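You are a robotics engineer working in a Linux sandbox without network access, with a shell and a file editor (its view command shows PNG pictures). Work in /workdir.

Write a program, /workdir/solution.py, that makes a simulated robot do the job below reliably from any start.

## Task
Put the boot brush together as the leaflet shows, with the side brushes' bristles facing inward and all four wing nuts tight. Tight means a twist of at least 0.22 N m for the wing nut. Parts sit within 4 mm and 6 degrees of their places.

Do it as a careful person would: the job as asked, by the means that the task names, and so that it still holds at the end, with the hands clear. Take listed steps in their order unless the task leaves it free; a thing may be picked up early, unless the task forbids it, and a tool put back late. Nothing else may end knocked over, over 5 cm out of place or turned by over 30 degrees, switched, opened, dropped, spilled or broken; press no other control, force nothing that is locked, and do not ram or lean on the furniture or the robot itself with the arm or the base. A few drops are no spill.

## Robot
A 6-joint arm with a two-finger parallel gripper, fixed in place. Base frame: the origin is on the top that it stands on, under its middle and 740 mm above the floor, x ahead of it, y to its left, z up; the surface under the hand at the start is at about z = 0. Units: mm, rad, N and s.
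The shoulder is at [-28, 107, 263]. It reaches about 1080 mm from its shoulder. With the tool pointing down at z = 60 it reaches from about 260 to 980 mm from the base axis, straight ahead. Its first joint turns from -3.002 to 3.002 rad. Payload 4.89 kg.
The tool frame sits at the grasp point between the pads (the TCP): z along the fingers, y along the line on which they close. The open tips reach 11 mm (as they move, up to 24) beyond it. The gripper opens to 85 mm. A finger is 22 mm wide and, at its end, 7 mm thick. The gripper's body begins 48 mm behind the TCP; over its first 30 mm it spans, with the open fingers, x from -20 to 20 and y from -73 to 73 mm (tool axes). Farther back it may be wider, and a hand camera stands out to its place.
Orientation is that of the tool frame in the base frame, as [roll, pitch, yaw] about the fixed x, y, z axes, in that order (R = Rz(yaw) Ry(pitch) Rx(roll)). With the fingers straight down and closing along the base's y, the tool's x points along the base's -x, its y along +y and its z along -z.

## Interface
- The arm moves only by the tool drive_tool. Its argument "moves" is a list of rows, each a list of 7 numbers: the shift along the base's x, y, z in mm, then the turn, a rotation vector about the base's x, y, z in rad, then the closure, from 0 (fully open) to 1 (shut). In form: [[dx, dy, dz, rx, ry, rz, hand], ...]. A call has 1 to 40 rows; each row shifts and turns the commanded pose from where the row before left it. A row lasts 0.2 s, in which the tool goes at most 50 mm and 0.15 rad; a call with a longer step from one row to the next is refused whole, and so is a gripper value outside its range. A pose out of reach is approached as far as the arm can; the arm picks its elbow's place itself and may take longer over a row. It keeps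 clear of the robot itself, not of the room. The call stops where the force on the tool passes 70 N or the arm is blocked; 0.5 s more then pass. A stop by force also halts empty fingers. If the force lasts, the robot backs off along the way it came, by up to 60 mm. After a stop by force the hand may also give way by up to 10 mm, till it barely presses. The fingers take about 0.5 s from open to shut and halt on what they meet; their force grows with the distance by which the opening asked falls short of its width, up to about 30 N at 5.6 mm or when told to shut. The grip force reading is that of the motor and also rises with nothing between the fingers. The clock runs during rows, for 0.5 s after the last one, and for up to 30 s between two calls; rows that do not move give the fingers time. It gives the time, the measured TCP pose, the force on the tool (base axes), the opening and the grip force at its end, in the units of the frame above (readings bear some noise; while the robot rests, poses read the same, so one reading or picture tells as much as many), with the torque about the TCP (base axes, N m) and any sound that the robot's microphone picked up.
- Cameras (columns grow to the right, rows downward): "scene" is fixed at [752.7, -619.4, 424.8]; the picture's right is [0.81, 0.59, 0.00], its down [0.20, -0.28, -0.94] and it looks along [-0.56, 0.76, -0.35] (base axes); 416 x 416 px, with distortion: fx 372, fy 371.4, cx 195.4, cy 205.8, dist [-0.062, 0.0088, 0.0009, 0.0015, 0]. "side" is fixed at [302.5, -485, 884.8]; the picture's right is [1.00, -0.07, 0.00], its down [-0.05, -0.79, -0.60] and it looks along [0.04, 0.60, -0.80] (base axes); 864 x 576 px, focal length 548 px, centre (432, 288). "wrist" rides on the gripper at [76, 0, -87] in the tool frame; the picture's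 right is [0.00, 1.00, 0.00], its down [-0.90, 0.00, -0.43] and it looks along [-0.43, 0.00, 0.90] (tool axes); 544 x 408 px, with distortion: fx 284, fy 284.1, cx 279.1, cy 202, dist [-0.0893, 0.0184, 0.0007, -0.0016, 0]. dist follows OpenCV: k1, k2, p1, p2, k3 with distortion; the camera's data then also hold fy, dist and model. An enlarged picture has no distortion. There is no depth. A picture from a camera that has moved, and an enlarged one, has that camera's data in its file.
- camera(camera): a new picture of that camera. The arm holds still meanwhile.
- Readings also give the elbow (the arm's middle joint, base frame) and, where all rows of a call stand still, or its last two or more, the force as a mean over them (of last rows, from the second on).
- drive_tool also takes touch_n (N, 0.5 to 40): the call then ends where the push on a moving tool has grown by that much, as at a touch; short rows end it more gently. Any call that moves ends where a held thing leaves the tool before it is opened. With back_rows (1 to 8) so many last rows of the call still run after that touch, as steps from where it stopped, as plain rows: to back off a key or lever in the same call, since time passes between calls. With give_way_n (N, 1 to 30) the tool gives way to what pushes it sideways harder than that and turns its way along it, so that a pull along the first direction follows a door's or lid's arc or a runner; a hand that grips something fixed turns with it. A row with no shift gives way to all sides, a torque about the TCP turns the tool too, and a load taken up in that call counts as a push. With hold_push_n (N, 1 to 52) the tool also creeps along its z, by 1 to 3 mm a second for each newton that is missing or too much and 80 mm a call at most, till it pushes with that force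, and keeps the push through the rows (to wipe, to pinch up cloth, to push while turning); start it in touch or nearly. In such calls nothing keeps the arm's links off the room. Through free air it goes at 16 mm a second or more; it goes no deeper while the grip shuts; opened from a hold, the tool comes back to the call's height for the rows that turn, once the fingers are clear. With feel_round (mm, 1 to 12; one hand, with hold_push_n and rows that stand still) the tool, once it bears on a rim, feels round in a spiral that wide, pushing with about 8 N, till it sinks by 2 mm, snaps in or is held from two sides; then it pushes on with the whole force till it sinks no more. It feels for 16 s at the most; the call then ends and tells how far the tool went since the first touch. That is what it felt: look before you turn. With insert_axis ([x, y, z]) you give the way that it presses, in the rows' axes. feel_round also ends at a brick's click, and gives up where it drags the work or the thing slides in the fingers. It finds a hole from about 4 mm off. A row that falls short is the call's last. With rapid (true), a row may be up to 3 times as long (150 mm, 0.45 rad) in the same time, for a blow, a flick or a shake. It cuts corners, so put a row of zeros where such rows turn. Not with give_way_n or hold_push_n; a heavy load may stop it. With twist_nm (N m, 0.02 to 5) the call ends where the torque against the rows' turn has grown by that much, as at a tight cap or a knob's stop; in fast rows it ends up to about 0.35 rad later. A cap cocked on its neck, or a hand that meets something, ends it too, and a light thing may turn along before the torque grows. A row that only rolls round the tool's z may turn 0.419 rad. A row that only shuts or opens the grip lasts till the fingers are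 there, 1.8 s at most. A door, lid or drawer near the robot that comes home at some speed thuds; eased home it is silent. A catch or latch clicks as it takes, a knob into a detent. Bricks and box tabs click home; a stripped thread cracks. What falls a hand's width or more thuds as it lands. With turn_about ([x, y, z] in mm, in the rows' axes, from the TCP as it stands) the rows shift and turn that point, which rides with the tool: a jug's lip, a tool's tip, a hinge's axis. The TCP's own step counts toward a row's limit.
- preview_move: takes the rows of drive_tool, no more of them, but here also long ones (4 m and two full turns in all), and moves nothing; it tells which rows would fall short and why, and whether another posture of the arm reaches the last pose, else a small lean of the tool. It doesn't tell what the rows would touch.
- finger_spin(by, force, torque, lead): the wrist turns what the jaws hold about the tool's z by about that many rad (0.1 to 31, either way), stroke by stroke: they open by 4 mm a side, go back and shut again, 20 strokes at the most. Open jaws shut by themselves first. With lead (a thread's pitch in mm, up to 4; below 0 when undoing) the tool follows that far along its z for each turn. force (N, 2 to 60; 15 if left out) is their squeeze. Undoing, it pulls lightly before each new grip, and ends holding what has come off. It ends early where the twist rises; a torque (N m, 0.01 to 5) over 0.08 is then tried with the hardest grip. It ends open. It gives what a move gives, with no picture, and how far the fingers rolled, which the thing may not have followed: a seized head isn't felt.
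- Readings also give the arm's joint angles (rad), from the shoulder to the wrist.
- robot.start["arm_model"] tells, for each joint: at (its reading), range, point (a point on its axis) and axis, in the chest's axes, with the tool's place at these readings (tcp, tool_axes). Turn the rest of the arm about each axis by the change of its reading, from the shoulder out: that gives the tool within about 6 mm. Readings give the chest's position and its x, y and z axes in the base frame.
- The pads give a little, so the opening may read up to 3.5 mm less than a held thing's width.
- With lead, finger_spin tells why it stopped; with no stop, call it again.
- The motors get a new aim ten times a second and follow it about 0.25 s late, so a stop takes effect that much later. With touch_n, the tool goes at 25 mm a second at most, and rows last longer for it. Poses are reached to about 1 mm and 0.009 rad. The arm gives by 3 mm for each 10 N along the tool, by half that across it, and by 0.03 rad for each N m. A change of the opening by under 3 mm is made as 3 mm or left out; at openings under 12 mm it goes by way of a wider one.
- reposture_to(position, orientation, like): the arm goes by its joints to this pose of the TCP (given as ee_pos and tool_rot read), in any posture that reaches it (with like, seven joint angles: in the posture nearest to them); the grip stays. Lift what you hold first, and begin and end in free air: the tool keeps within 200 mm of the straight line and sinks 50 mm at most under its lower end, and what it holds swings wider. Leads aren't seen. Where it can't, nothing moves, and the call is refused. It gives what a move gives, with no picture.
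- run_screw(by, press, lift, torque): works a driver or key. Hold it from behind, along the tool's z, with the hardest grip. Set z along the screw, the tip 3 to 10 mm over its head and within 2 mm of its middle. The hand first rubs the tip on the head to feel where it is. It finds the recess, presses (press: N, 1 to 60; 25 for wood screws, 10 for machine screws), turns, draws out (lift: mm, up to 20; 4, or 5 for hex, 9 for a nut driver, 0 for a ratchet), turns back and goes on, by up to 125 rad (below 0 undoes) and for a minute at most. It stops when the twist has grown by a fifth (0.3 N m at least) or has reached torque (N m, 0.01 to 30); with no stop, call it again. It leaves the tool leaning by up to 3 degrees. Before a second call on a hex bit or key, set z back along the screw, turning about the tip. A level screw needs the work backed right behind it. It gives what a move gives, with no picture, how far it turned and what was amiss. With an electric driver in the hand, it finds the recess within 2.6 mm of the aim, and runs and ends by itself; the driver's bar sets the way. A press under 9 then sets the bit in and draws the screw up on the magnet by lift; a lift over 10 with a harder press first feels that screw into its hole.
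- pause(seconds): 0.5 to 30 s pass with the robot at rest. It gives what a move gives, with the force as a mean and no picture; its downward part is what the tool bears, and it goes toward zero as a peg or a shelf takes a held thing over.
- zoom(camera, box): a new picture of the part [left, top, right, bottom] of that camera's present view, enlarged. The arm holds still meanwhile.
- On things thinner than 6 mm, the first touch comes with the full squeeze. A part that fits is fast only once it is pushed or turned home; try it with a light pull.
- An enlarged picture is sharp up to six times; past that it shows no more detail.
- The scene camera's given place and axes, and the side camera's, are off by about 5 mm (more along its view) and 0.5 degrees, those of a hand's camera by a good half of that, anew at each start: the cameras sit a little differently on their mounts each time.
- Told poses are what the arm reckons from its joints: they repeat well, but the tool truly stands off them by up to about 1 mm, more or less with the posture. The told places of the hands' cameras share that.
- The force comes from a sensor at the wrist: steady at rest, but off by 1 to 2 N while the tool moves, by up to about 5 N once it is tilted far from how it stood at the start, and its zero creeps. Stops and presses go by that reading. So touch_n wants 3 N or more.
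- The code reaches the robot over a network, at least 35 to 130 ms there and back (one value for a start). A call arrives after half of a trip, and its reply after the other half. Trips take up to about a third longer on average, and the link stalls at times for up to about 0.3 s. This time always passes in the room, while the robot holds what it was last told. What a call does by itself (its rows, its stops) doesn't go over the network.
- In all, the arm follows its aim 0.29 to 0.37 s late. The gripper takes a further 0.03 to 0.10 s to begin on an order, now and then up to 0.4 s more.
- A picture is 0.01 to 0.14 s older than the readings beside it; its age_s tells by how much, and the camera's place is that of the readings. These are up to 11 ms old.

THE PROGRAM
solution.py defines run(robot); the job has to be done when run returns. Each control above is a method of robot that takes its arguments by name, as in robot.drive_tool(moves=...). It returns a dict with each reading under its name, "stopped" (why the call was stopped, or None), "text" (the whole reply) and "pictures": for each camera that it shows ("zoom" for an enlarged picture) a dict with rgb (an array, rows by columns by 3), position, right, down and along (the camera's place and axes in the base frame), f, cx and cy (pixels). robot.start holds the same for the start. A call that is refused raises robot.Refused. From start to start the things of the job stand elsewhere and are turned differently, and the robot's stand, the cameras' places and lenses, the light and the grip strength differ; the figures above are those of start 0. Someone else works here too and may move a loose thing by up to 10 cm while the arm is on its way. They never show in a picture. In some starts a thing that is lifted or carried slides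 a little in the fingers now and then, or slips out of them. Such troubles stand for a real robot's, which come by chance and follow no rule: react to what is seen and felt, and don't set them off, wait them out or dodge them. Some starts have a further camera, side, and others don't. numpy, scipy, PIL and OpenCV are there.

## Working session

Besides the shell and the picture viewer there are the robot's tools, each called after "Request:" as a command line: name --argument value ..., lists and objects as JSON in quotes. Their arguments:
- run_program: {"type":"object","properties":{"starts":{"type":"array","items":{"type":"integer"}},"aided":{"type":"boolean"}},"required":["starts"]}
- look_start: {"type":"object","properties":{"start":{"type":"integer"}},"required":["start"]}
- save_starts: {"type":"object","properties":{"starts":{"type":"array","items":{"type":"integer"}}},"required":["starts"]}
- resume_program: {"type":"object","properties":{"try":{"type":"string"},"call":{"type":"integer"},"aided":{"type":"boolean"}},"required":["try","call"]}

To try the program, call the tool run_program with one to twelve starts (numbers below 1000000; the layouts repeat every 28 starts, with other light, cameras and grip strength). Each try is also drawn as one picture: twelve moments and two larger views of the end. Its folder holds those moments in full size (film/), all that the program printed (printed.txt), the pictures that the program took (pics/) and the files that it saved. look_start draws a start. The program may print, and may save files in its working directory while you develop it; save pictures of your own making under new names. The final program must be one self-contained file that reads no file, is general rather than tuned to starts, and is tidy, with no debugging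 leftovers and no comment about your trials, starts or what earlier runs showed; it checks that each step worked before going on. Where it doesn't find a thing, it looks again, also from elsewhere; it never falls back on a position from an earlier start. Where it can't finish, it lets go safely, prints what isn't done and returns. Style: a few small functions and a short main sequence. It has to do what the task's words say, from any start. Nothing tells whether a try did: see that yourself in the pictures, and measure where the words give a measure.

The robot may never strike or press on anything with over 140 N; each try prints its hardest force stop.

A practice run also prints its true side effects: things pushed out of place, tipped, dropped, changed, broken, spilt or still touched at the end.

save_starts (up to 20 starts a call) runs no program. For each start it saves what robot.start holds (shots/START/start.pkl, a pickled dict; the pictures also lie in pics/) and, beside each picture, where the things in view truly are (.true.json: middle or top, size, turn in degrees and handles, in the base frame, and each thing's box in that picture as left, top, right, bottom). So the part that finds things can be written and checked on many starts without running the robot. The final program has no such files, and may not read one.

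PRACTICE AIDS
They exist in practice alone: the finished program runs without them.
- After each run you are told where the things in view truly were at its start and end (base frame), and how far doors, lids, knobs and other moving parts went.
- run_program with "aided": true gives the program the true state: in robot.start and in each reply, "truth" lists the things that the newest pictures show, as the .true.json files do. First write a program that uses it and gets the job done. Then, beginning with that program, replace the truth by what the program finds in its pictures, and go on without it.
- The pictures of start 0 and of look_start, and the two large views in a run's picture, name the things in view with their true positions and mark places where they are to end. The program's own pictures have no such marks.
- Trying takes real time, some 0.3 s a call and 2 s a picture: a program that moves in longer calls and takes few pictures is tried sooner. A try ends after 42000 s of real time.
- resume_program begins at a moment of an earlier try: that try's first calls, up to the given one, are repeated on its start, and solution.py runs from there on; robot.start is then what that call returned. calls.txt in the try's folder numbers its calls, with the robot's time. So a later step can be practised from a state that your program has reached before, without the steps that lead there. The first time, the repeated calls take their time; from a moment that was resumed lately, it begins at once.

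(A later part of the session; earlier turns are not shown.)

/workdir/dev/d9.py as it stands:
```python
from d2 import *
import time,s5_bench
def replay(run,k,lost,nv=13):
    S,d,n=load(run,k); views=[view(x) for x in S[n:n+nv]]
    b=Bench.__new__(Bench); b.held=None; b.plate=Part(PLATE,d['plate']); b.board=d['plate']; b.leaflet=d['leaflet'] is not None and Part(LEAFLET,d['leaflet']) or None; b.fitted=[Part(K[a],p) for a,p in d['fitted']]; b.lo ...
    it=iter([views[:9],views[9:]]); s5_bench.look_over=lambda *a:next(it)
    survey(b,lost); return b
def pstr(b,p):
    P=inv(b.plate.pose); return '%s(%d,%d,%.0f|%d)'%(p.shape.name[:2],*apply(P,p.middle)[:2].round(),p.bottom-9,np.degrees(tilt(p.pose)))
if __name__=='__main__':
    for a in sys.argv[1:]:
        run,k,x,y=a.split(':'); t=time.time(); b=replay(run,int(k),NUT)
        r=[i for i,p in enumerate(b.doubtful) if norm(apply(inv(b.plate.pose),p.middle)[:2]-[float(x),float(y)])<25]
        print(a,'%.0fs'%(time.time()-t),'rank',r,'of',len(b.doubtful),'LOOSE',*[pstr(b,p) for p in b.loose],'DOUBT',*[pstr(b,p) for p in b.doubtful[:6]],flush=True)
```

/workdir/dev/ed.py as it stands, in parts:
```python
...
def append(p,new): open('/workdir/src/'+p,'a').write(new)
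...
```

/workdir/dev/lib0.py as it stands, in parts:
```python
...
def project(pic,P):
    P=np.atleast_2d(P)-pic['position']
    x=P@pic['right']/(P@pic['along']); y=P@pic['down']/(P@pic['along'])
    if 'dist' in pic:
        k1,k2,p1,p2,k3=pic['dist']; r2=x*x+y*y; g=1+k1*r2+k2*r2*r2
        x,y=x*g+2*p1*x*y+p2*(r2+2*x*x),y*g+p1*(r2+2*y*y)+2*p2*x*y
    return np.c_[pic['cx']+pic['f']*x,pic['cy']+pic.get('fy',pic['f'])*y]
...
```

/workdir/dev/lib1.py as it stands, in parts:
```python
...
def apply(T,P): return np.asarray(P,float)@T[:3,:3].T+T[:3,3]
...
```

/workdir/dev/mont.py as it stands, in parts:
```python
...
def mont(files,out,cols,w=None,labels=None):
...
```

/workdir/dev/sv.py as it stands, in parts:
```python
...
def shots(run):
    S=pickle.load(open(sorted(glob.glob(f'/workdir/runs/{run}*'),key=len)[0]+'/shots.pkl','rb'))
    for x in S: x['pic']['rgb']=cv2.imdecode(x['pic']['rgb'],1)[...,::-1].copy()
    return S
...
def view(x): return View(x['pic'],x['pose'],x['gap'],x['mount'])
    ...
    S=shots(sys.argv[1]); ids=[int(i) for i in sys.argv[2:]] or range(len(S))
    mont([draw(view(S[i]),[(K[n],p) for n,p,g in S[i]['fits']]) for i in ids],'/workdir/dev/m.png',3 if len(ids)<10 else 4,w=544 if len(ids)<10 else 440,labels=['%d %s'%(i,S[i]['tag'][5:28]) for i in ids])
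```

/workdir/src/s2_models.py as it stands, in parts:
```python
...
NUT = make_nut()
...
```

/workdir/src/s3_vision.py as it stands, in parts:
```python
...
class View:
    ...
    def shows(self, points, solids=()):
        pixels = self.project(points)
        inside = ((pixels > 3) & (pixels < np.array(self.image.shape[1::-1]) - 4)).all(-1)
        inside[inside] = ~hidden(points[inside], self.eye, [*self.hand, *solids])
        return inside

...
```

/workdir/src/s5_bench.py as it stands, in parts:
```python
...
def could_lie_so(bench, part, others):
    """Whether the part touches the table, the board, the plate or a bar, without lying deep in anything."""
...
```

Request:
run_program --starts '[161,196,199,200,202,205,207,210,212,214,216,219]'

```text
start 161: the program ran to its end; ended at 55 s after 43 calls; force stops 0; side effects: none; picture: runs/030_start161/film.png
truly, at the start (base frame, mm): mud scraper bar middle [456.0, -25.0, 29.0], turned -45.0 degrees; sole brush middle [224.0, 125.0, 28.0], turned -45.0 degrees; sole brush middle [41.0, 288.0, 28.0], turned -45.0 degrees; sole brush middle [375.0, -154.0, 25.0], turned 1.0 degrees; spacer rail middle [216.0, 385.0, 24.0], turned -45.0 degrees; side brush middle [159.0, 442.0, 32.0], turned -45.0 degrees; top bar middle [103.0, 498.0, 15.0], turned -45.0 degrees; spacer rail middle [484.0, 117.0, 24.0], turned -45.0 degrees; side brush middle [541.0, 60.0, 32.0], turned 135.0 degrees; top bar middle [590.0, -12.0, 15.0], turned -40.0 degrees; wing nut middle [14.0, 417.0, 19.0], turned 45.0 degrees; wing nut middle [53.0, 378.0, 19.0], turned 45.0 degrees; wing nut middle [92.0, 339.0, 19.0], turned 45.0 degrees; wing nut middle [117.0, 293.0, 18.0], turned 42.0 degrees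; boot brush leaflet middle [503.0, 383.0, 133.0], turned -46.0 degrees
truly, at the end (base frame, mm): mud scraper bar middle [456.0, -25.0, 29.0], turned -45.0 degrees; sole brush middle [224.0, 125.0, 28.0], turned -45.0 degrees; sole brush middle [41.0, 288.0, 28.0], turned -45.0 degrees; sole brush middle [375.0, -154.0, 25.0], turned 1.0 degrees; spacer rail middle [216.0, 385.0, 24.0], turned -45.0 degrees; side brush middle [159.0, 442.0, 32.0], turned -45.0 degrees; top bar middle [103.0, 498.0, 15.0], turned -45.0 degrees; spacer rail middle [484.0, 117.0, 24.0], turned -45.0 degrees; side brush middle [541.0, 60.0, 32.0], turned 135.0 degrees; top bar middle [590.0, -12.0, 15.0], turned -40.0 degrees; wing nut middle [14.0, 417.0, 19.0], turned 45.0 degrees; wing nut middle [53.0, 378.0, 19.0], turned 45.0 degrees; wing nut middle [92.0, 339.0, 19.0], turned 45.0 degrees; wing nut middle [117.0, 293.0, 18.0], turned 42.0 degrees
listed 14 doubtful 0 mount [ 3.4  1.2  0.3 -0.1  0.3 -0.1] leaflet [[1.0, 15.0], [-0.0, 231.8]]
real 445 s, cpu 74 s, sim 55 s, 15 pictures

start 196: the program ran to its end; ended at 55 s after 43 calls; force stops 0; side effects: none; picture: runs/030_start196/film.png
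truly, at the start (base frame, mm): mud scraper bar middle [456.0, -25.0, 29.0], turned -45.0 degrees; sole brush middle [224.0, 125.0, 28.0], turned -45.0 degrees; sole brush middle [41.0, 288.0, 28.0], turned -45.0 degrees; sole brush middle [387.0, -139.0, 26.0], turned -90.0 degrees; spacer rail middle [216.0, 385.0, 24.0], turned -45.0 degrees; side brush middle [159.0, 442.0, 32.0], turned -45.0 degrees; top bar middle [160.0, 529.0, 15.0], turned -46.0 degrees; spacer rail middle [484.0, 117.0, 24.0], turned -45.0 degrees; side brush middle [541.0, 60.0, 32.0], turned 135.0 degrees; top bar middle [610.0, -28.0, 15.0], turned -44.0 degrees; wing nut middle [14.0, 417.0, 19.0], turned 45.0 degrees; wing nut middle [53.0, 378.0, 19.0], turned 45.0 degrees; wing nut middle [92.0, 339.0, 19.0], turned 45.0 degrees; wing nut middle [131.0, 301.0, 19.0], turned 45.0 degrees
truly, at the end (base frame, mm): mud scraper bar middle [456.0, -25.0, 29.0], turned -45.0 degrees; sole brush middle [224.0, 125.0, 28.0], turned -45.0 degrees; sole brush middle [41.0, 288.0, 28.0], turned -45.0 degrees; sole brush middle [387.0, -139.0, 26.0], turned -90.0 degrees; spacer rail middle [216.0, 385.0, 24.0], turned -45.0 degrees; side brush middle [159.0, 442.0, 32.0], turned -45.0 degrees; top bar middle [160.0, 529.0, 15.0], turned -46.0 degrees; spacer rail middle [484.0, 117.0, 24.0], turned -45.0 degrees; side brush middle [541.0, 60.0, 32.0], turned 135.0 degrees; top bar middle [610.0, -28.0, 15.0], turned -44.0 degrees; wing nut middle [14.0, 417.0, 19.0], turned 45.0 degrees; wing nut middle [53.0, 378.0, 19.0], turned 45.0 degrees; wing nut middle [92.0, 339.0, 19.0], turned 45.0 degrees; wing nut middle [131.0, 301.0, 19.0], turned 45.0 degrees
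listed 14 doubtful 0 mount [-2.7 -4.  -0.  -0.3  0.3  0.1] leaflet [[1.0, 21.7], [0.0, 234.5]]
real 455 s, cpu 74 s, sim 55 s, 15 pictures

start 199: the program ran to its end; ended at 56 s after 43 calls; force stops 0; side effects: none; picture: runs/030_start199/film.png
truly, at the start (base frame, mm): mud scraper bar middle [456.0, -25.0, 29.0], turned -45.0 degrees; sole brush middle [224.0, 125.0, 28.0], turned -45.0 degrees; sole brush middle [41.0, 288.0, 28.0], turned -45.0 degrees; sole brush middle [343.0, -113.0, 26.0], turned -167.0 degrees; spacer rail middle [216.0, 385.0, 24.0], turned -45.0 degrees; side brush middle [159.0, 442.0, 32.0], turned -45.0 degrees; top bar middle [103.0, 498.0, 15.0], turned -45.0 degrees; spacer rail middle [484.0, 117.0, 24.0], turned -45.0 degrees; side brush middle [541.0, 60.0, 32.0], turned 135.0 degrees; top bar middle [598.0, 3.0, 15.0], turned -45.0 degrees; wing nut middle [2.0, 408.0, 18.0], turned -43.0 degrees; wing nut middle [53.0, 378.0, 19.0], turned 45.0 degrees; wing nut middle [92.0, 339.0, 19.0], turned 45.0 degrees; wing nut middle [131.0, 300.0, 19.0], turned 45.0 degrees; boot brush leaflet middle [514.0, 381.0, 133.0], turned -44.0 degrees; boot brush plate middle [329.0, 230.0, 67.0], turned -45.0 degrees
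truly, at the end (base frame, mm): mud scraper bar middle [456.0, -25.0, 29.0], turned -45.0 degrees; sole brush middle [224.0, 125.0, 28.0], turned -45.0 degrees; sole brush middle [41.0, 288.0, 28.0], turned -45.0 degrees; sole brush middle [343.0, -113.0, 26.0], turned -167.0 degrees; spacer rail middle [216.0, 385.0, 24.0], turned -45.0 degrees; side brush middle [159.0, 442.0, 32.0], turned -45.0 degrees; top bar middle [103.0, 498.0, 15.0], turned -45.0 degrees; spacer rail middle [484.0, 117.0, 24.0], turned -45.0 degrees; side brush middle [541.0, 60.0, 32.0], turned 135.0 degrees; top bar middle [598.0, 3.0, 15.0], turned -45.0 degrees; wing nut middle [2.0, 408.0, 18.0], turned -43.0 degrees; wing nut middle [53.0, 378.0, 19.0], turned 45.0 degrees; wing nut middle [92.0, 339.0, 19.0], turned 45.0 degrees; wing nut middle [131.0, 300.0, 19.0], turned 45.0 degrees
listed 14 doubtful 0 mount [-3.7 -1.8  4.1 -0.2 -0.   0.1] leaflet [[1.0, 24.0], [0.0, 237.7]]
real 445 s, cpu 74 s, sim 56 s, 15 pictures

start 200: the program ran to its end; ended at 56 s after 43 calls; force stops 0; side effects: none; picture: runs/030_start200/film.png
truly, at the start (base frame, mm): mud scraper bar middle [349.0, -160.0, 20.0], turned 145.0 degrees; sole brush middle [224.0, 125.0, 28.0], turned -45.0 degrees; sole brush middle [41.0, 288.0, 28.0], turned -45.0 degrees; sole brush middle [387.0, -58.0, 28.0], turned -45.0 degrees; spacer rail middle [216.0, 385.0, 24.0], turned -45.0 degrees; side brush middle [159.0, 442.0, 32.0], turned -45.0 degrees; top bar middle [103.0, 498.0, 15.0], turned -45.0 degrees; spacer rail middle [484.0, 117.0, 24.0], turned -45.0 degrees; side brush middle [541.0, 60.0, 32.0], turned 135.0 degrees; top bar middle [591.0, -31.0, 15.0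], turned -59.0 degrees; wing nut middle [33.0, 389.0, 18.0], turned -17.0 degrees; wing nut middle [178.0, 562.0, 8.0], turned -29.0 degrees; wing nut middle [92.0, 339.0, 19.0], turned 45.0 degrees; wing nut middle [122.0, 305.0, 18.0], turned -83.0 degrees; boot brush plate middle [329.0, 230.0, 67.0], turned -45.0 degrees; blue work board middle [301.0, 201.0, 5.0], turned -45.0 degrees
truly, at the end (base frame, mm): mud scraper bar middle [349.0, -160.0, 20.0], turned 145.0 degrees; sole brush middle [224.0, 125.0, 28.0], turned -45.0 degrees; sole brush middle [41.0, 288.0, 28.0], turned -45.0 degrees; sole brush middle [387.0, -58.0, 28.0], turned -45.0 degrees; spacer rail middle [216.0, 385.0, 24.0], turned -45.0 degrees; side brush middle [159.0, 442.0, 32.0], turned -45.0 degrees; top bar middle [103.0, 498.0, 15.0], turned -45.0 degrees; spacer rail middle [484.0, 117.0, 24.0], turned -45.0 degrees; side brush middle [541.0, 60.0, 32.0], turned 135.0 degrees; top bar middle [591.0, -31.0, 15.0], turned -59.0 degrees; wing nut middle [33.0, 389.0, 18.0], turned -17.0 degrees; wing nut middle [178.0, 562.0, 8.0], turned -29.0 degrees; wing nut middle [92.0, 339.0, 19.0], turned 45.0 degrees; wing nut middle [122.0, 305.0, 18.0], turned -83.0 degrees
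listed 14 doubtful 0 mount [ 1.2 -0.3 -3.   0.1  0.2  0. ] leaflet [[1.0, 0.2], [0.0, 230.0]]
real 445 s, cpu 74 s, sim 56 s, 15 pictures

start 202: the program ran to its end; ended at 56 s after 43 calls; force stops 0; side effects: none; picture: runs/030_start202/film.png
truly, at the start (base frame, mm): mud scraper bar middle [239.0, -393.0, 29.0], turned 88.0 degrees; sole brush middle [247.0, -70.0, 28.0], turned -90.0 degrees; sole brush middle [233.0, 175.0, 28.0], turned -90.0 degrees; sole brush middle [152.0, -311.0, 24.0], turned -67.0 degrees; spacer rail middle [425.0, 120.0, 24.0], turned -90.0 degrees; side brush middle [425.0, 200.0, 32.0], turned -90.0 degrees; top bar middle [425.0, 280.0, 15.0], turned -90.0 degrees; spacer rail middle [425.0, -260.0, 24.0], turned -90.0 degrees; side brush middle [520.0, -328.0, 31.0], turned 84.0 degrees; top bar middle [458.0, -428.0, 15.0], turned -99.0 degrees; wing nut middle [290.0, 306.0, 18.0], turned 122.0 degrees; wing nut middle [319.0, 246.0, 18.0], turned 175.0 degrees; wing nut middle [281.0, 176.0, 18.0], turned -87.0 degrees; wing nut middle [305.0, 120.0, 19.0], turned 0.0 degrees; boot brush leaflet middle [625.0, -70.0, 133.0], turned -90.0 degrees; boot brush plate middle [395.0, -70.0, 67.0], turned -90.0 degrees
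truly, at the end (base frame, mm): mud scraper bar middle [239.0, -393.0, 29.0], turned 88.0 degrees; sole brush middle [247.0, -70.0, 28.0], turned -90.0 degrees; sole brush middle [233.0, 175.0, 28.0], turned -90.0 degrees; sole brush middle [152.0, -311.0, 24.0], turned -67.0 degrees; spacer rail middle [425.0, 120.0, 24.0], turned -90.0 degrees; side brush middle [425.0, 200.0, 32.0], turned -90.0 degrees; top bar middle [425.0, 280.0, 15.0], turned -90.0 degrees; spacer rail middle [425.0, -260.0, 24.0], turned -90.0 degrees; side brush middle [520.0, -328.0, 31.0], turned 84.0 degrees; top bar middle [458.0, -428.0, 15.0], turned -99.0 degrees; wing nut middle [290.0, 306.0, 18.0], turned 122.0 degrees; wing nut middle [319.0, 246.0, 18.0], turned 175.0 degrees; wing nut middle [281.0, 176.0, 18.0], turned -87.0 degrees; wing nut middle [305.0, 120.0, 19.0], turned 0.0 degrees
listed 14 doubtful 0 mount [-1.6 -0.1 -4.1 -0.1  0.  -0.2] leaflet [[1.0, 0.1], [-0.0, 229.9]]
real 426 s, cpu 73 s, sim 55 s, 15 pictures

start 205: the program ran to its end; ended at 58 s after 43 calls; force stops 0; side effects: none; picture: runs/030_start205/film.png
truly, at the start (base frame, mm): mud scraper bar middle [456.0, -25.0, 29.0], turned -45.0 degrees; sole brush middle [224.0, 125.0, 28.0], turned -45.0 degrees; sole brush middle [41.0, 288.0, 28.0], turned -45.0 degrees; sole brush middle [374.0, -155.0, 25.0], turned 22.0 degrees; spacer rail middle [228.0, 401.0, 24.0], turned 156.0 degrees; side brush middle [145.0, 455.0, 32.0], turned -41.0 degrees; top bar middle [148.0, 561.0, 15.0], turned 128.0 degrees; spacer rail middle [484.0, 117.0, 24.0], turned -45.0 degrees; side brush middle [541.0, 60.0, 32.0], turned 135.0 degrees; top bar middle [653.0, 57.0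, 15.0], turned 114.0 degrees; wing nut middle [14.0, 417.0, 19.0], turned 45.0 degrees; wing nut middle [53.0, 378.0, 19.0], turned 45.0 degrees; wing nut middle [92.0, 339.0, 19.0], turned 45.0 degrees; wing nut middle [131.0, 322.0, 18.0], turned 31.0 degrees; boot brush leaflet middle [491.0, 392.0, 133.0], turned -45.0 degrees; boot brush plate middle [329.0, 230.0, 67.0], turned -45.0 degrees
truly, at the end (base frame, mm): mud scraper bar middle [456.0, -25.0, 29.0], turned -45.0 degrees; sole brush middle [224.0, 125.0, 28.0], turned -45.0 degrees; sole brush middle [41.0, 288.0, 28.0], turned -45.0 degrees; sole brush middle [374.0, -155.0, 25.0], turned 22.0 degrees; spacer rail middle [228.0, 401.0, 24.0], turned 156.0 degrees; side brush middle [145.0, 455.0, 32.0], turned -41.0 degrees; top bar middle [148.0, 561.0, 15.0], turned 128.0 degrees; spacer rail middle [484.0, 117.0, 24.0], turned -45.0 degrees; side brush middle [541.0, 60.0, 32.0], turned 135.0 degrees; top bar middle [653.0, 57.0, 15.0], turned 114.0 degrees; wing nut middle [14.0, 417.0, 19.0], turned 45.0 degrees; wing nut middle [53.0, 378.0, 19.0], turned 45.0 degrees; wing nut middle [92.0, 339.0, 19.0], turned 45.0 degrees; wing nut middle [131.0, 322.0, 18.0], turned 31.0 degrees
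listed 14 doubtful 0 mount [-0.9 -0.8  0.  -0.1 -0.2  0.3] leaflet [[1.0, 0.1], [0.0, 230.0]]
real 451 s, cpu 74 s, sim 58 s, 15 pictures

start 207: the program ran to its end; ended at 56 s after 43 calls; force stops 0; side effects: none; picture: runs/030_start207/film.png
truly, at the start (base frame, mm): mud scraper bar middle [456.0, -25.0, 29.0], turned -45.0 degrees; sole brush middle [224.0, 125.0, 28.0], turned -45.0 degrees; sole brush middle [41.0, 288.0, 28.0], turned -45.0 degrees; sole brush middle [385.0, -109.0, 27.0], turned -55.0 degrees; spacer rail middle [204.0, 378.0, 24.0], turned 137.0 degrees; side brush middle [159.0, 442.0, 32.0], turned -45.0 degrees; top bar middle [103.0, 498.0, 15.0], turned -45.0 degrees; spacer rail middle [484.0, 129.0, 24.0], turned -40.0 degrees; side brush middle [541.0, 60.0, 32.0], turned 135.0 degrees; top bar middle [617.0, 13.0, 15.0], turned 152.0 degrees; wing nut middle [-62.0, 316.0, 8.0], turned -111.0 degrees; wing nut middle [42.0, 419.0, 18.0], turned -37.0 degrees; wing nut middle [92.0, 339.0, 19.0], turned 45.0 degrees; wing nut middle [131.0, 300.0, 19.0], turned 45.0 degrees
truly, at the end (base frame, mm): mud scraper bar middle [456.0, -25.0, 29.0], turned -45.0 degrees; sole brush middle [224.0, 125.0, 28.0], turned -45.0 degrees; sole brush middle [41.0, 288.0, 28.0], turned -45.0 degrees; sole brush middle [385.0, -109.0, 27.0], turned -55.0 degrees; spacer rail middle [204.0, 378.0, 24.0], turned 137.0 degrees; side brush middle [159.0, 442.0, 32.0], turned -45.0 degrees; top bar middle [103.0, 498.0, 15.0], turned -45.0 degrees; spacer rail middle [484.0, 129.0, 24.0], turned -40.0 degrees; side brush middle [541.0, 60.0, 32.0], turned 135.0 degrees; top bar middle [617.0, 13.0, 15.0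], turned 152.0 degrees; wing nut middle [-62.0, 316.0, 8.0], turned -111.0 degrees; wing nut middle [42.0, 419.0, 18.0], turned -37.0 degrees; wing nut middle [92.0, 339.0, 19.0], turned 45.0 degrees; wing nut middle [131.0, 300.0, 19.0], turned 45.0 degrees
listed 13 doubtful 1 mount [-0.2 -2.  -1.2 -0.1  0.2  0.4] leaflet [[1.0, 0.4], [-0.0, 230.1]]
real 444 s, cpu 75 s, sim 56 s, 15 pictures

start 210: the program ran to its end; ended at 52 s after 43 calls; force stops 0; side effects: none; picture: runs/030_start210/film.png
truly, at the start (base frame, mm): mud scraper bar middle [491.0, -60.0, 29.0], turned -45.0 degrees; sole brush middle [260.0, 90.0, 28.0], turned -45.0 degrees; sole brush middle [76.0, 253.0, 28.0], turned -45.0 degrees; sole brush middle [423.0, -93.0, 28.0], turned -45.0 degrees; spacer rail middle [251.0, 350.0, 24.0], turned -45.0 degrees; side brush middle [203.0, 430.0, 32.0], turned -34.0 degrees; top bar middle [138.0, 463.0, 15.0], turned -45.0 degrees; spacer rail middle [520.0, 81.0, 24.0], turned -45.0 degrees; side brush middle [601.0, 23.0, 32.0], turned -46.0 degrees; top bar middle [633.0, -32.0, 15.0], turned -45.0 degrees; wing nut middle [27.0, 414.0, 8.0], turned 52.0 degrees; wing nut middle [88.0, 343.0, 19.0], turned 45.0 degrees; wing nut middle [119.0, 283.0, 18.0], turned -155.0 degrees; wing nut middle [166.0, 265.0, 19.0], turned 45.0 degrees; pink baby bottle middle [516.0, -85.0, -149.0], turned -45.0 degrees
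truly, at the end (base frame, mm): mud scraper bar middle [491.0, -60.0, 29.0], turned -45.0 degrees; sole brush middle [260.0, 90.0, 28.0], turned -45.0 degrees; sole brush middle [76.0, 253.0, 28.0], turned -45.0 degrees; sole brush middle [423.0, -93.0, 28.0], turned -45.0 degrees; spacer rail middle [251.0, 350.0, 24.0], turned -45.0 degrees; side brush middle [203.0, 430.0, 32.0], turned -34.0 degrees; top bar middle [138.0, 463.0, 15.0], turned -45.0 degrees; spacer rail middle [520.0, 81.0, 24.0], turned -45.0 degrees; side brush middle [601.0, 23.0, 32.0], turned -46.0 degrees; top bar middle [633.0, -32.0, 15.0], turned -45.0 degrees; wing nut middle [27.0, 414.0, 8.0], turned 52.0 degrees; wing nut middle [88.0, 343.0, 19.0], turned 45.0 degrees; wing nut middle [119.0, 283.0, 18.0], turned -155.0 degrees; wing nut middle [166.0, 265.0, 19.0], turned 45.0 degrees
listed 13 doubtful 0 mount [-5.3 -5.  -2.1 -0.3 -0.1 -0.1] leaflet [[1.0, -0.4], [0.0, 230.7]]
real 444 s, cpu 75 s, sim 52 s, 15 pictures

start 212: the program ran to its end; ended at 57 s after 43 calls; force stops 0; side effects: none; picture: runs/030_start212/film.png
truly, at the start (base frame, mm): mud scraper bar middle [295.0, -179.0, 20.0], turned 97.0 degrees; sole brush middle [224.0, 125.0, 28.0], turned -45.0 degrees; sole brush middle [41.0, 288.0, 28.0], turned -45.0 degrees; sole brush middle [387.0, -58.0, 28.0], turned -45.0 degrees; spacer rail middle [216.0, 385.0, 24.0], turned -45.0 degrees; side brush middle [159.0, 442.0, 32.0], turned -45.0 degrees; top bar middle [103.0, 499.0, 15.0], turned -45.0 degrees; spacer rail middle [484.0, 117.0, 24.0], turned -45.0 degrees; side brush middle [485.0, 4.0, 32.0], turned -64.0 degrees; top bar middle [598.0, 4.0, 15.0], turned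 -45.0 degrees; wing nut middle [65.0, 363.0, 18.0], turned -117.0 degrees; wing nut middle [-45.0, 277.0, 9.0], turned -33.0 degrees; wing nut middle [92.0, 339.0, 19.0], turned 45.0 degrees; wing nut middle [131.0, 301.0, 19.0], turned 45.0 degrees; boot brush plate middle [329.0, 230.0, 67.0], turned -45.0 degrees; blue work board middle [301.0, 202.0, 5.0], turned -45.0 degrees
truly, at the end (base frame, mm): mud scraper bar middle [295.0, -179.0, 20.0], turned 97.0 degrees; sole brush middle [224.0, 125.0, 28.0], turned -45.0 degrees; sole brush middle [41.0, 288.0, 28.0], turned -45.0 degrees; sole brush middle [387.0, -58.0, 28.0], turned -45.0 degrees; spacer rail middle [216.0, 385.0, 24.0], turned -45.0 degrees; side brush middle [159.0, 442.0, 32.0], turned -45.0 degrees; top bar middle [103.0, 499.0, 15.0], turned -45.0 degrees; spacer rail middle [484.0, 117.0, 24.0], turned -45.0 degrees; side brush middle [485.0, 4.0, 32.0], turned -64.0 degrees; top bar middle [598.0, 4.0, 15.0], turned -45.0 degrees; wing nut middle [65.0, 363.0, 18.0], turned -117.0 degrees; wing nut middle [-45.0, 277.0, 9.0], turned -33.0 degrees; wing nut middle [92.0, 339.0, 19.0], turned 45.0 degrees; wing nut middle [131.0, 301.0, 19.0], turned 45.0 degrees
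listed 14 doubtful 0 mount [-0.2  1.   8.2 -0.2 -0.  -0.2] leaflet [[1.0, 0.4], [-0.0, 230.2]]
real 444 s, cpu 74 s, sim 57 s, 15 pictures

start 214: the program ran to its end; ended at 56 s after 43 calls; force stops 0; side effects: none; picture: runs/030_start214/film.png
truly, at the start (base frame, mm): mud scraper bar middle [116.0, -296.0, 20.0], turned 110.0 degrees; sole brush middle [247.0, -70.0, 28.0], turned -90.0 degrees; sole brush middle [233.0, 175.0, 28.0], turned -90.0 degrees; sole brush middle [252.0, -322.0, 28.0], turned -90.0 degrees; spacer rail middle [425.0, 120.0, 24.0], turned -90.0 degrees; side brush middle [425.0, 200.0, 32.0], turned -90.0 degrees; top bar middle [462.0, 268.0, 15.0], turned -102.0 degrees; spacer rail middle [425.0, -260.0, 24.0], turned -90.0 degrees; side brush middle [425.0, -340.0, 32.0], turned 90.0 degrees; top bar middle [425.0, -420.0, 15.0], turned -90.0 degrees; wing nut middle [321.0, 262.0, 18.0], turned -2.0 degrees; wing nut middle [305.0, 230.0, 19.0], turned 0.0 degrees; wing nut middle [305.0, 175.0, 19.0], turned 0.0 degrees; wing nut middle [305.0, 120.0, 19.0], turned 0.0 degrees; boot brush leaflet middle [627.0, -73.0, 133.0], turned -89.0 degrees; folded green t-shirt middle [877.0, 193.0, 36.0], turned 91.0 degrees
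truly, at the end (base frame, mm): mud scraper bar middle [116.0, -296.0, 20.0], turned 110.0 degrees; sole brush middle [247.0, -70.0, 28.0], turned -90.0 degrees; sole brush middle [233.0, 175.0, 28.0], turned -90.0 degrees; sole brush middle [252.0, -322.0, 28.0], turned -90.0 degrees; spacer rail middle [425.0, 120.0, 24.0], turned -90.0 degrees; side brush middle [425.0, 200.0, 32.0], turned -90.0 degrees; top bar middle [462.0, 268.0, 15.0], turned -102.0 degrees; spacer rail middle [425.0, -260.0, 24.0], turned -90.0 degrees; side brush middle [425.0, -340.0, 32.0], turned 90.0 degrees; top bar middle [425.0, -420.0, 15.0], turned -90.0 degrees; wing nut middle [321.0, 262.0, 18.0], turned -2.0 degrees; wing nut middle [305.0, 230.0, 19.0], turned 0.0 degrees; wing nut middle [305.0, 175.0, 19.0], turned 0.0 degrees; wing nut middle [305.0, 120.0, 19.0], turned 0.0 degrees
listed 13 doubtful 2 mount [ 0.6 -0.4 -0.5 -0.   0.2  0. ] leaflet [[1.0, 4.1], [0.0, 233.0]]
real 455 s, cpu 75 s, sim 55 s, 15 pictures

start 216: the program ran to its end; ended at 54 s after 43 calls; force stops 0; side effects: none; picture: runs/030_start216/film.png
truly, at the start (base frame, mm): mud scraper bar middle [347.0, -173.0, 20.0], turned -75.0 degrees; sole brush middle [224.0, 125.0, 28.0], turned -45.0 degrees; sole brush middle [41.0, 288.0, 28.0], turned -45.0 degrees; sole brush middle [421.0, -73.0, 28.0], turned 127.0 degrees; spacer rail middle [216.0, 385.0, 24.0], turned -45.0 degrees; side brush middle [159.0, 442.0, 32.0], turned -45.0 degrees; top bar middle [103.0, 498.0, 15.0], turned -45.0 degrees; spacer rail middle [478.0, 124.0, 24.0], turned 147.0 degrees; side brush middle [541.0, 60.0, 32.0], turned 135.0 degrees; top bar middle [598.0, 3.0, 15.0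], turned -45.0 degrees; wing nut middle [-50.0, 283.0, 9.0], turned -66.0 degrees; wing nut middle [14.0, 432.0, 18.0], turned -151.0 degrees; wing nut middle [92.0, 339.0, 19.0], turned 45.0 degrees; wing nut middle [131.0, 300.0, 19.0], turned 45.0 degrees; boot brush leaflet middle [491.0, 392.0, 133.0], turned -45.0 degrees; boot brush plate middle [329.0, 230.0, 67.0], turned -45.0 degrees
truly, at the end (base frame, mm): mud scraper bar middle [347.0, -173.0, 20.0], turned -75.0 degrees; sole brush middle [224.0, 125.0, 28.0], turned -45.0 degrees; sole brush middle [41.0, 288.0, 28.0], turned -45.0 degrees; sole brush middle [421.0, -73.0, 28.0], turned 127.0 degrees; spacer rail middle [216.0, 385.0, 24.0], turned -45.0 degrees; side brush middle [159.0, 442.0, 32.0], turned -45.0 degrees; top bar middle [103.0, 498.0, 15.0], turned -45.0 degrees; spacer rail middle [478.0, 124.0, 24.0], turned 147.0 degrees; side brush middle [541.0, 60.0, 32.0], turned 135.0 degrees; top bar middle [598.0, 3.0, 15.0], turned -45.0 degrees; wing nut middle [-50.0, 283.0, 9.0], turned -66.0 degrees; wing nut middle [14.0, 432.0, 18.0], turned -151.0 degrees; wing nut middle [92.0, 339.0, 19.0], turned 45.0 degrees; wing nut middle [131.0, 300.0, 19.0], turned 45.0 degrees
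listed 14 doubtful 0 mount [ 0.6 -3.2  1.5  0.2  0.1 -0.1] leaflet [[1.0, 0.4], [-0.0, 230.1]]
real 454 s, cpu 75 s, sim 54 s, 15 pictures

start 219: the program ran to its end; ended at 55 s after 43 calls; force stops 0; side effects: none; picture: runs/030_start219/film.png
truly, at the start (base frame, mm): mud scraper bar middle [456.0, -25.0, 29.0], turned -45.0 degrees; sole brush middle [224.0, 125.0, 28.0], turned -45.0 degrees; sole brush middle [41.0, 288.0, 28.0], turned -45.0 degrees; sole brush middle [310.0, -131.0, 19.0], turned -46.0 degrees; spacer rail middle [216.0, 385.0, 24.0], turned -45.0 degrees; side brush middle [159.0, 442.0, 32.0], turned -45.0 degrees; top bar middle [132.0, 514.0, 15.0], turned -44.0 degrees; spacer rail middle [484.0, 117.0, 24.0], turned -45.0 degrees; side brush middle [552.0, 67.0, 32.0], turned -52.0 degrees; top bar middle [598.0, 4.0, 15.0], turned -45.0 degrees; wing nut middle [29.0, 419.0, 18.0], turned -31.0 degrees; wing nut middle [53.0, 378.0, 19.0], turned 45.0 degrees; wing nut middle [93.0, 356.0, 18.0], turned 89.0 degrees; wing nut middle [131.0, 301.0, 19.0], turned 45.0 degrees; boot brush leaflet middle [592.0, 310.0, 133.0], turned -48.0 degrees; boot brush plate middle [329.0, 230.0, 67.0], turned -45.0 degrees
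truly, at the end (base frame, mm): mud scraper bar middle [456.0, -25.0, 29.0], turned -45.0 degrees; sole brush middle [224.0, 125.0, 28.0], turned -45.0 degrees; sole brush middle [41.0, 288.0, 28.0], turned -45.0 degrees; sole brush middle [310.0, -131.0, 19.0], turned -46.0 degrees; spacer rail middle [216.0, 385.0, 24.0], turned -45.0 degrees; side brush middle [159.0, 442.0, 32.0], turned -45.0 degrees; top bar middle [132.0, 514.0, 15.0], turned -44.0 degrees; spacer rail middle [484.0, 117.0, 24.0], turned -45.0 degrees; side brush middle [552.0, 67.0, 32.0], turned -52.0 degrees; top bar middle [598.0, 4.0, 15.0], turned -45.0 degrees; wing nut middle [29.0, 419.0, 18.0], turned -31.0 degrees; wing nut middle [53.0, 378.0, 19.0], turned 45.0 degrees; wing nut middle [93.0, 356.0, 18.0], turned 89.0 degrees; wing nut middle [131.0, 301.0, 19.0], turned 45.0 degrees
listed 14 doubtful 0 mount [ 1.5 -2.9 -2.4  0.2 -0.   0.5] leaflet [[1.0, 128.9], [-0.0, 243.4]]
real 438 s, cpu 75 s, sim 54 s, 15 pictures
```

```bash
cd /workdir; for s in 207 210 214; do grep -E "SURVEY|calibrate" runs/030_start$s/log.txt | cut -c1-520; done; grep -h calibrate runs/030*/log.txt | awk '{printf "%s ",$10}'; echo; cat dev/d13.py | head -40; cat dev/d16.py | head -40
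```

```text
  29.3 fit plate [1, 2, 3, 4, 5] q 0.75 d [-2.55  1.54  0.01 -0.02  0.01 -0.32] ['calibrate', 'get_bearings']
  56.3 SURVEY shots 6 cpu 63 mud (270,-90,-0.4|0|0) spac(-193,17,-0.2|91|0) side(271,30,-0.0|89|0) spac(181,39,-0.8|94|0) top (357,51,-0.5|107|0) top (-350,30,-0.9|89|0) side(-271,30,-0.2|-90|0) sole(279,-199,-8.2|170|11) sole(0,-148,-0.1|0|0) sole(-245,-162,0.3|0|0) wing(-244,-90,-0.1|89|0) wing(-336,-68,1.1|7|93) wing(-190,-90,-0.7|89|0)
  28.4 fit plate [1, 2, 3, 4, 5] q 0.76 d [ 3.84 -5.71  0.02  0.05 -0.    0.02] ['calibrate', 'get_bearings']
  51.6 SURVEY shots 6 cpu 63 side(288,46,-0.8|-91|0) mud (271,-90,-1.5|0|0) spac(-190,30,-1.0|90|0) spac(190,30,-0.9|90|0) side(-282,52,0.1|-79|0) sole(0,-149,-1.7|0|0) top (350,31,-0.7|90|0) sole(246,-162,-0.8|0|0) top (-351,29,0.1|90|0) sole(-245,-162,-0.9|0|0) wing(-235,-112,-0.4|-110|96) wing(-300,-91,-1.7|90|0) wing(-190,-91,-1.3|47|0)
  29.4 fit plate [1, 2, 3, 4, 5] q 0.71 d [-3.2  -0.85 -0.01  0.01 -0.02 -0.04] ['calibrate', 'get_bearings']
  55.3 SURVEY shots 6 cpu 63 side(271,29,0.3|89|0) spac(191,30,-0.6|89|0) top (350,30,-0.6|89|0) spac(-191,30,-0.5|89|0) sole(0,-148,-0.5|0|0) side(-271,30,1.1|-90|0) sole(252,-144,-1.0|0|0) mud (225,-279,-9.5|19|0) top (-338,67,0.4|78|0) sole(-246,-162,0.0|0|0) wing(-334,-73,0.2|88|100) wing(-190,-90,-0.9|88|0) wing(-245,-90,-0.2|117|0)
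0.76 0.70 0.84 0.81 0.85 0.82 0.75 0.76 0.79 0.71 0.77 0.81 
from d9 import *
import s5_bench
ll=s5_bench.list_loose; FOUND=[]
def spy(b,found): FOUND[:]=found; ll(b,found)
s5_bench.list_loose=spy
for a in sys.argv[1:]:
    run,k=a.split(':'); b=replay(run,int(k),SOLE)
    print(a,'LOOSE',*[pstr(b,p) for p in b.loose if p.shape is SOLE])
    print('  ',*['%.2f%s%s'%(q,pstr(b,p),'' if could_lie_so(b,p,b.fitted) else 'X') for q,p in sorted(FOUND,key=lambda r:-r[0]) if p.shape is SOLE][:14],flush=True)
from d9 import *
rng=np.random.default_rng(1)
for run in sys.argv[1:]:
    S=shots(run); out=[]
    for f in sorted(glob.glob(f'/workdir/runs/{run}/survey*.pkl'),key=lambda f:int(f.split('survey')[1][:-4]))[:5]:
        d=pickle.load(open(f,'rb')); n=int(f.split('survey')[1][:-4]); views=[view(x) for x in S[n:n+9]]
        for off in (0,90):
            b=Bench.__new__(Bench); b.held=None; b.plate=Part(PLATE,d['plate']); b.fitted=[Part(K[a],p) for a,p in d['fitted']]
            a=rng.random()*7; b.move_plate(d['plate']@frame(off*np.cos(a),off*np.sin(a),0,off/500*rng.normal())); t=time.time()
            try: measure_plate(b,views,EdgeMap(views,b.plate.pose,(480,400)).candidates(PLATE,np.eye(4))[:2]); e='%.1f/%.2f'%(distance(b.plate.pose,d['plate']),np.degrees(heading_of(inv(d['plate'])@b.plate.pose)))
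            except Setback: e='FAIL'
            out.append('n%d o%d %s %.0fs'%(len(b.fitted),off,e,time.time()-t))
    print(run,*out,sep='; ',flush=True)
```

```bash
cd /workdir/dev; cat d9.py; cat > d23.py <<'E'
from d9 import *
import s5_bench
ll=s5_bench.list_loose; FOUND=[]
def spy(b,found): FOUND[:]=found; ll(b,found)
s5_bench.list_loose=spy
ims=[]
for run,truth in (('030_start207',[-62,316,8]),('030_start210',[27,414,8]),('030_start214',[305,230,19])):
    b=replay(run,6,NUT); t=np.array(truth,float)
    print(run,'truth',apply(inv(b.plate.pose),t).round(),'LOOSE',*[pstr(b,p) for p in b.loose if p.shape is NUT],'DOUBT',*[pstr(b,p) for p in b.doubtful if p.shape is NUT])
    print('  ',*['%.2f%s%s'%(q,pstr(b,p),'' if could_lie_so(b,p,b.fitted) else 'X') for q,p in sorted(FOUND,key=lambda r:-r[0]) if p.shape is NUT and norm(p.middle-t)<20][:8],flush=True)
    for x in shots(run)[6:15]:
        v=view(x)
        if v.shows(t[None])[0]:
            u=v.project(t); ims.append(cv2.resize(cv2.getRectSubPix(x['pic']['rgb'][...,::-1].copy(),(100,100),tuple(map(float,u))),(300,300),interpolation=cv2.INTER_CUBIC))
mont(ims,'/workdir/dev/m.png',5,w=300)
E
timeout 570 python3 d23.py
```

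```text
from d2 import *
import time,s5_bench
def replay(run,k,lost,nv=13):
    S,d,n=load(run,k); views=[view(x) for x in S[n:n+nv]]
    b=Bench.__new__(Bench); b.held=None; b.plate=Part(PLATE,d['plate']); b.board=d['plate']; b.leaflet=d['leaflet'] is not None and Part(LEAFLET,d['leaflet']) or None; b.fitted=[Part(K[a],p) for a,p in d['fitted']]; b.loose=[]; b.doubtful=[]
    it=iter([views[:9],views[9:]]); s5_bench.look_over=lambda *a:next(it)
    survey(b,lost); return b
def pstr(b,p):
    P=inv(b.plate.pose); return '%s(%d,%d,%.0f|%d)'%(p.shape.name[:2],*apply(P,p.middle)[:2].round(),p.bottom-9,np.degrees(tilt(p.pose)))
if __name__=='__main__':
    for a in sys.argv[1:]:
        run,k,x,y=a.split(':'); t=time.time(); b=replay(run,int(k),NUT)
        r=[i for i,p in enumerate(b.doubtful) if norm(apply(inv(b.plate.pose),p.middle)[:2]-[float(x),float(y)])<25]
        print(a,'%.0fs'%(time.time()-t),'rank',r,'of',len(b.doubtful),'LOOSE',*[pstr(b,p) for p in b.loose],'DOUBT',*[pstr(b,p) for p in b.doubtful[:6]],flush=True)Traceback (most recent call last):
  File "/workdir/dev/d23.py", line 8, in <module>
    b=replay(run,6,NUT); t=np.array(truth,float)
  File "/workdir/dev/d9.py", line 4, in replay
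    S,d,n=load(run,k); views=[view(x) for x in S[n:n+nv]]
          ~~~~^^^^^^^
  File "/workdir/dev/d2.py", line 4, in load
    S=shots(run); f=sorted(glob.glob(f'/workdir/runs/{run}/survey*.pkl'),key=lambda f:int(f.split('survey')[1][:-4]))[k]; d=pickle.load(open(f,'rb')); n=int(f.split('survey')[1][:-4])
                    ~~~~~~~~~~~~~~~~~~~~~~~~~~~~~~~~~~~~~~~~~~~~~~~~~~~~~~~~~~~~~~~~~~~~~~~~~~~~~~~~~~~~~~~~~~~~~~~~~^^^
IndexError: list index out of range
```

View /workdir/dev/m.png

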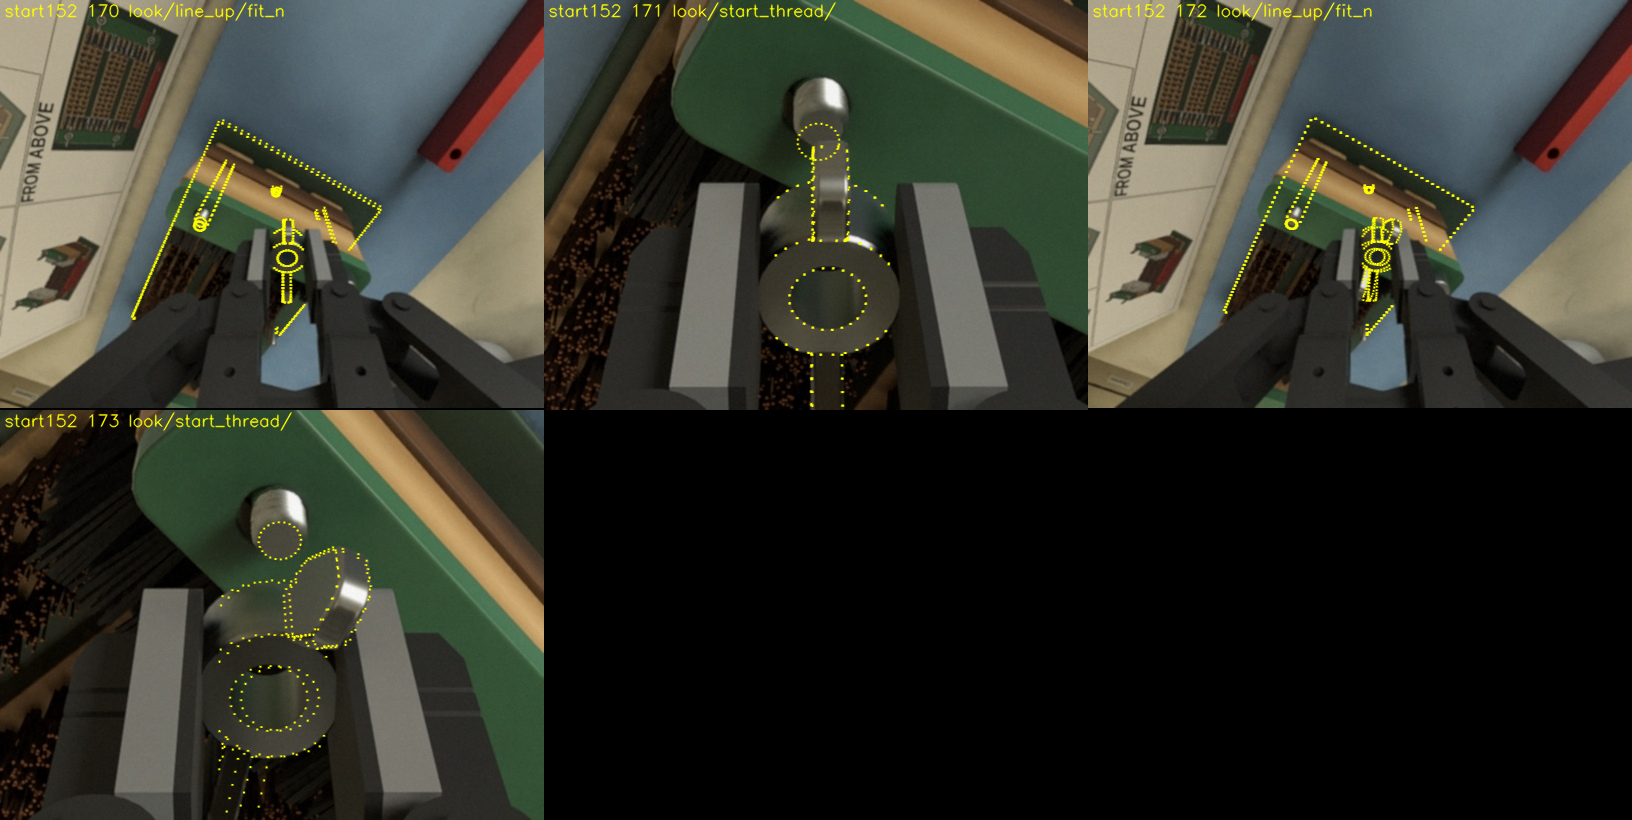

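```bash
cd /workdir/dev; sed -i 's/replay(run,6,NUT)/replay(run,0,NUT)/' d23.py; timeout 570 python3 d23.py
```

```text
030_start207 truth [-338. -215.   -1.] LOOSE wi(-244,-90,-0|1) wi(-336,-68,1|93) wi(-190,-90,-1|0) wi(-336,-214,-9|90) DOUBT
   0.46wi(-336,-214,-9|90) 0.41wi(-336,-215,-9|89) 0.36wi(-335,-214,-1|89) 0.31wi(-333,-205,-3|129) 0.22wi(-334,-221,-1|129)X
030_start210 truth [-394.  -85.   -1.] LOOSE wi(-235,-112,-0|96) wi(-301,-91,-2|4) wi(-191,-91,-3|10) DOUBT wi(-331,-147,40|83) wi(-367,-172,18|81)
  
030_start214 truth [-300.  -90.   10.] LOOSE wi(-333,-73,1|93) wi(-245,-90,-1|0) wi(-300,-90,-1|0) wi(-191,-90,-1|129) DOUBT
   0.50wi(-300,-90,-1|0) 0.34wi(-301,-90,1|129)
```

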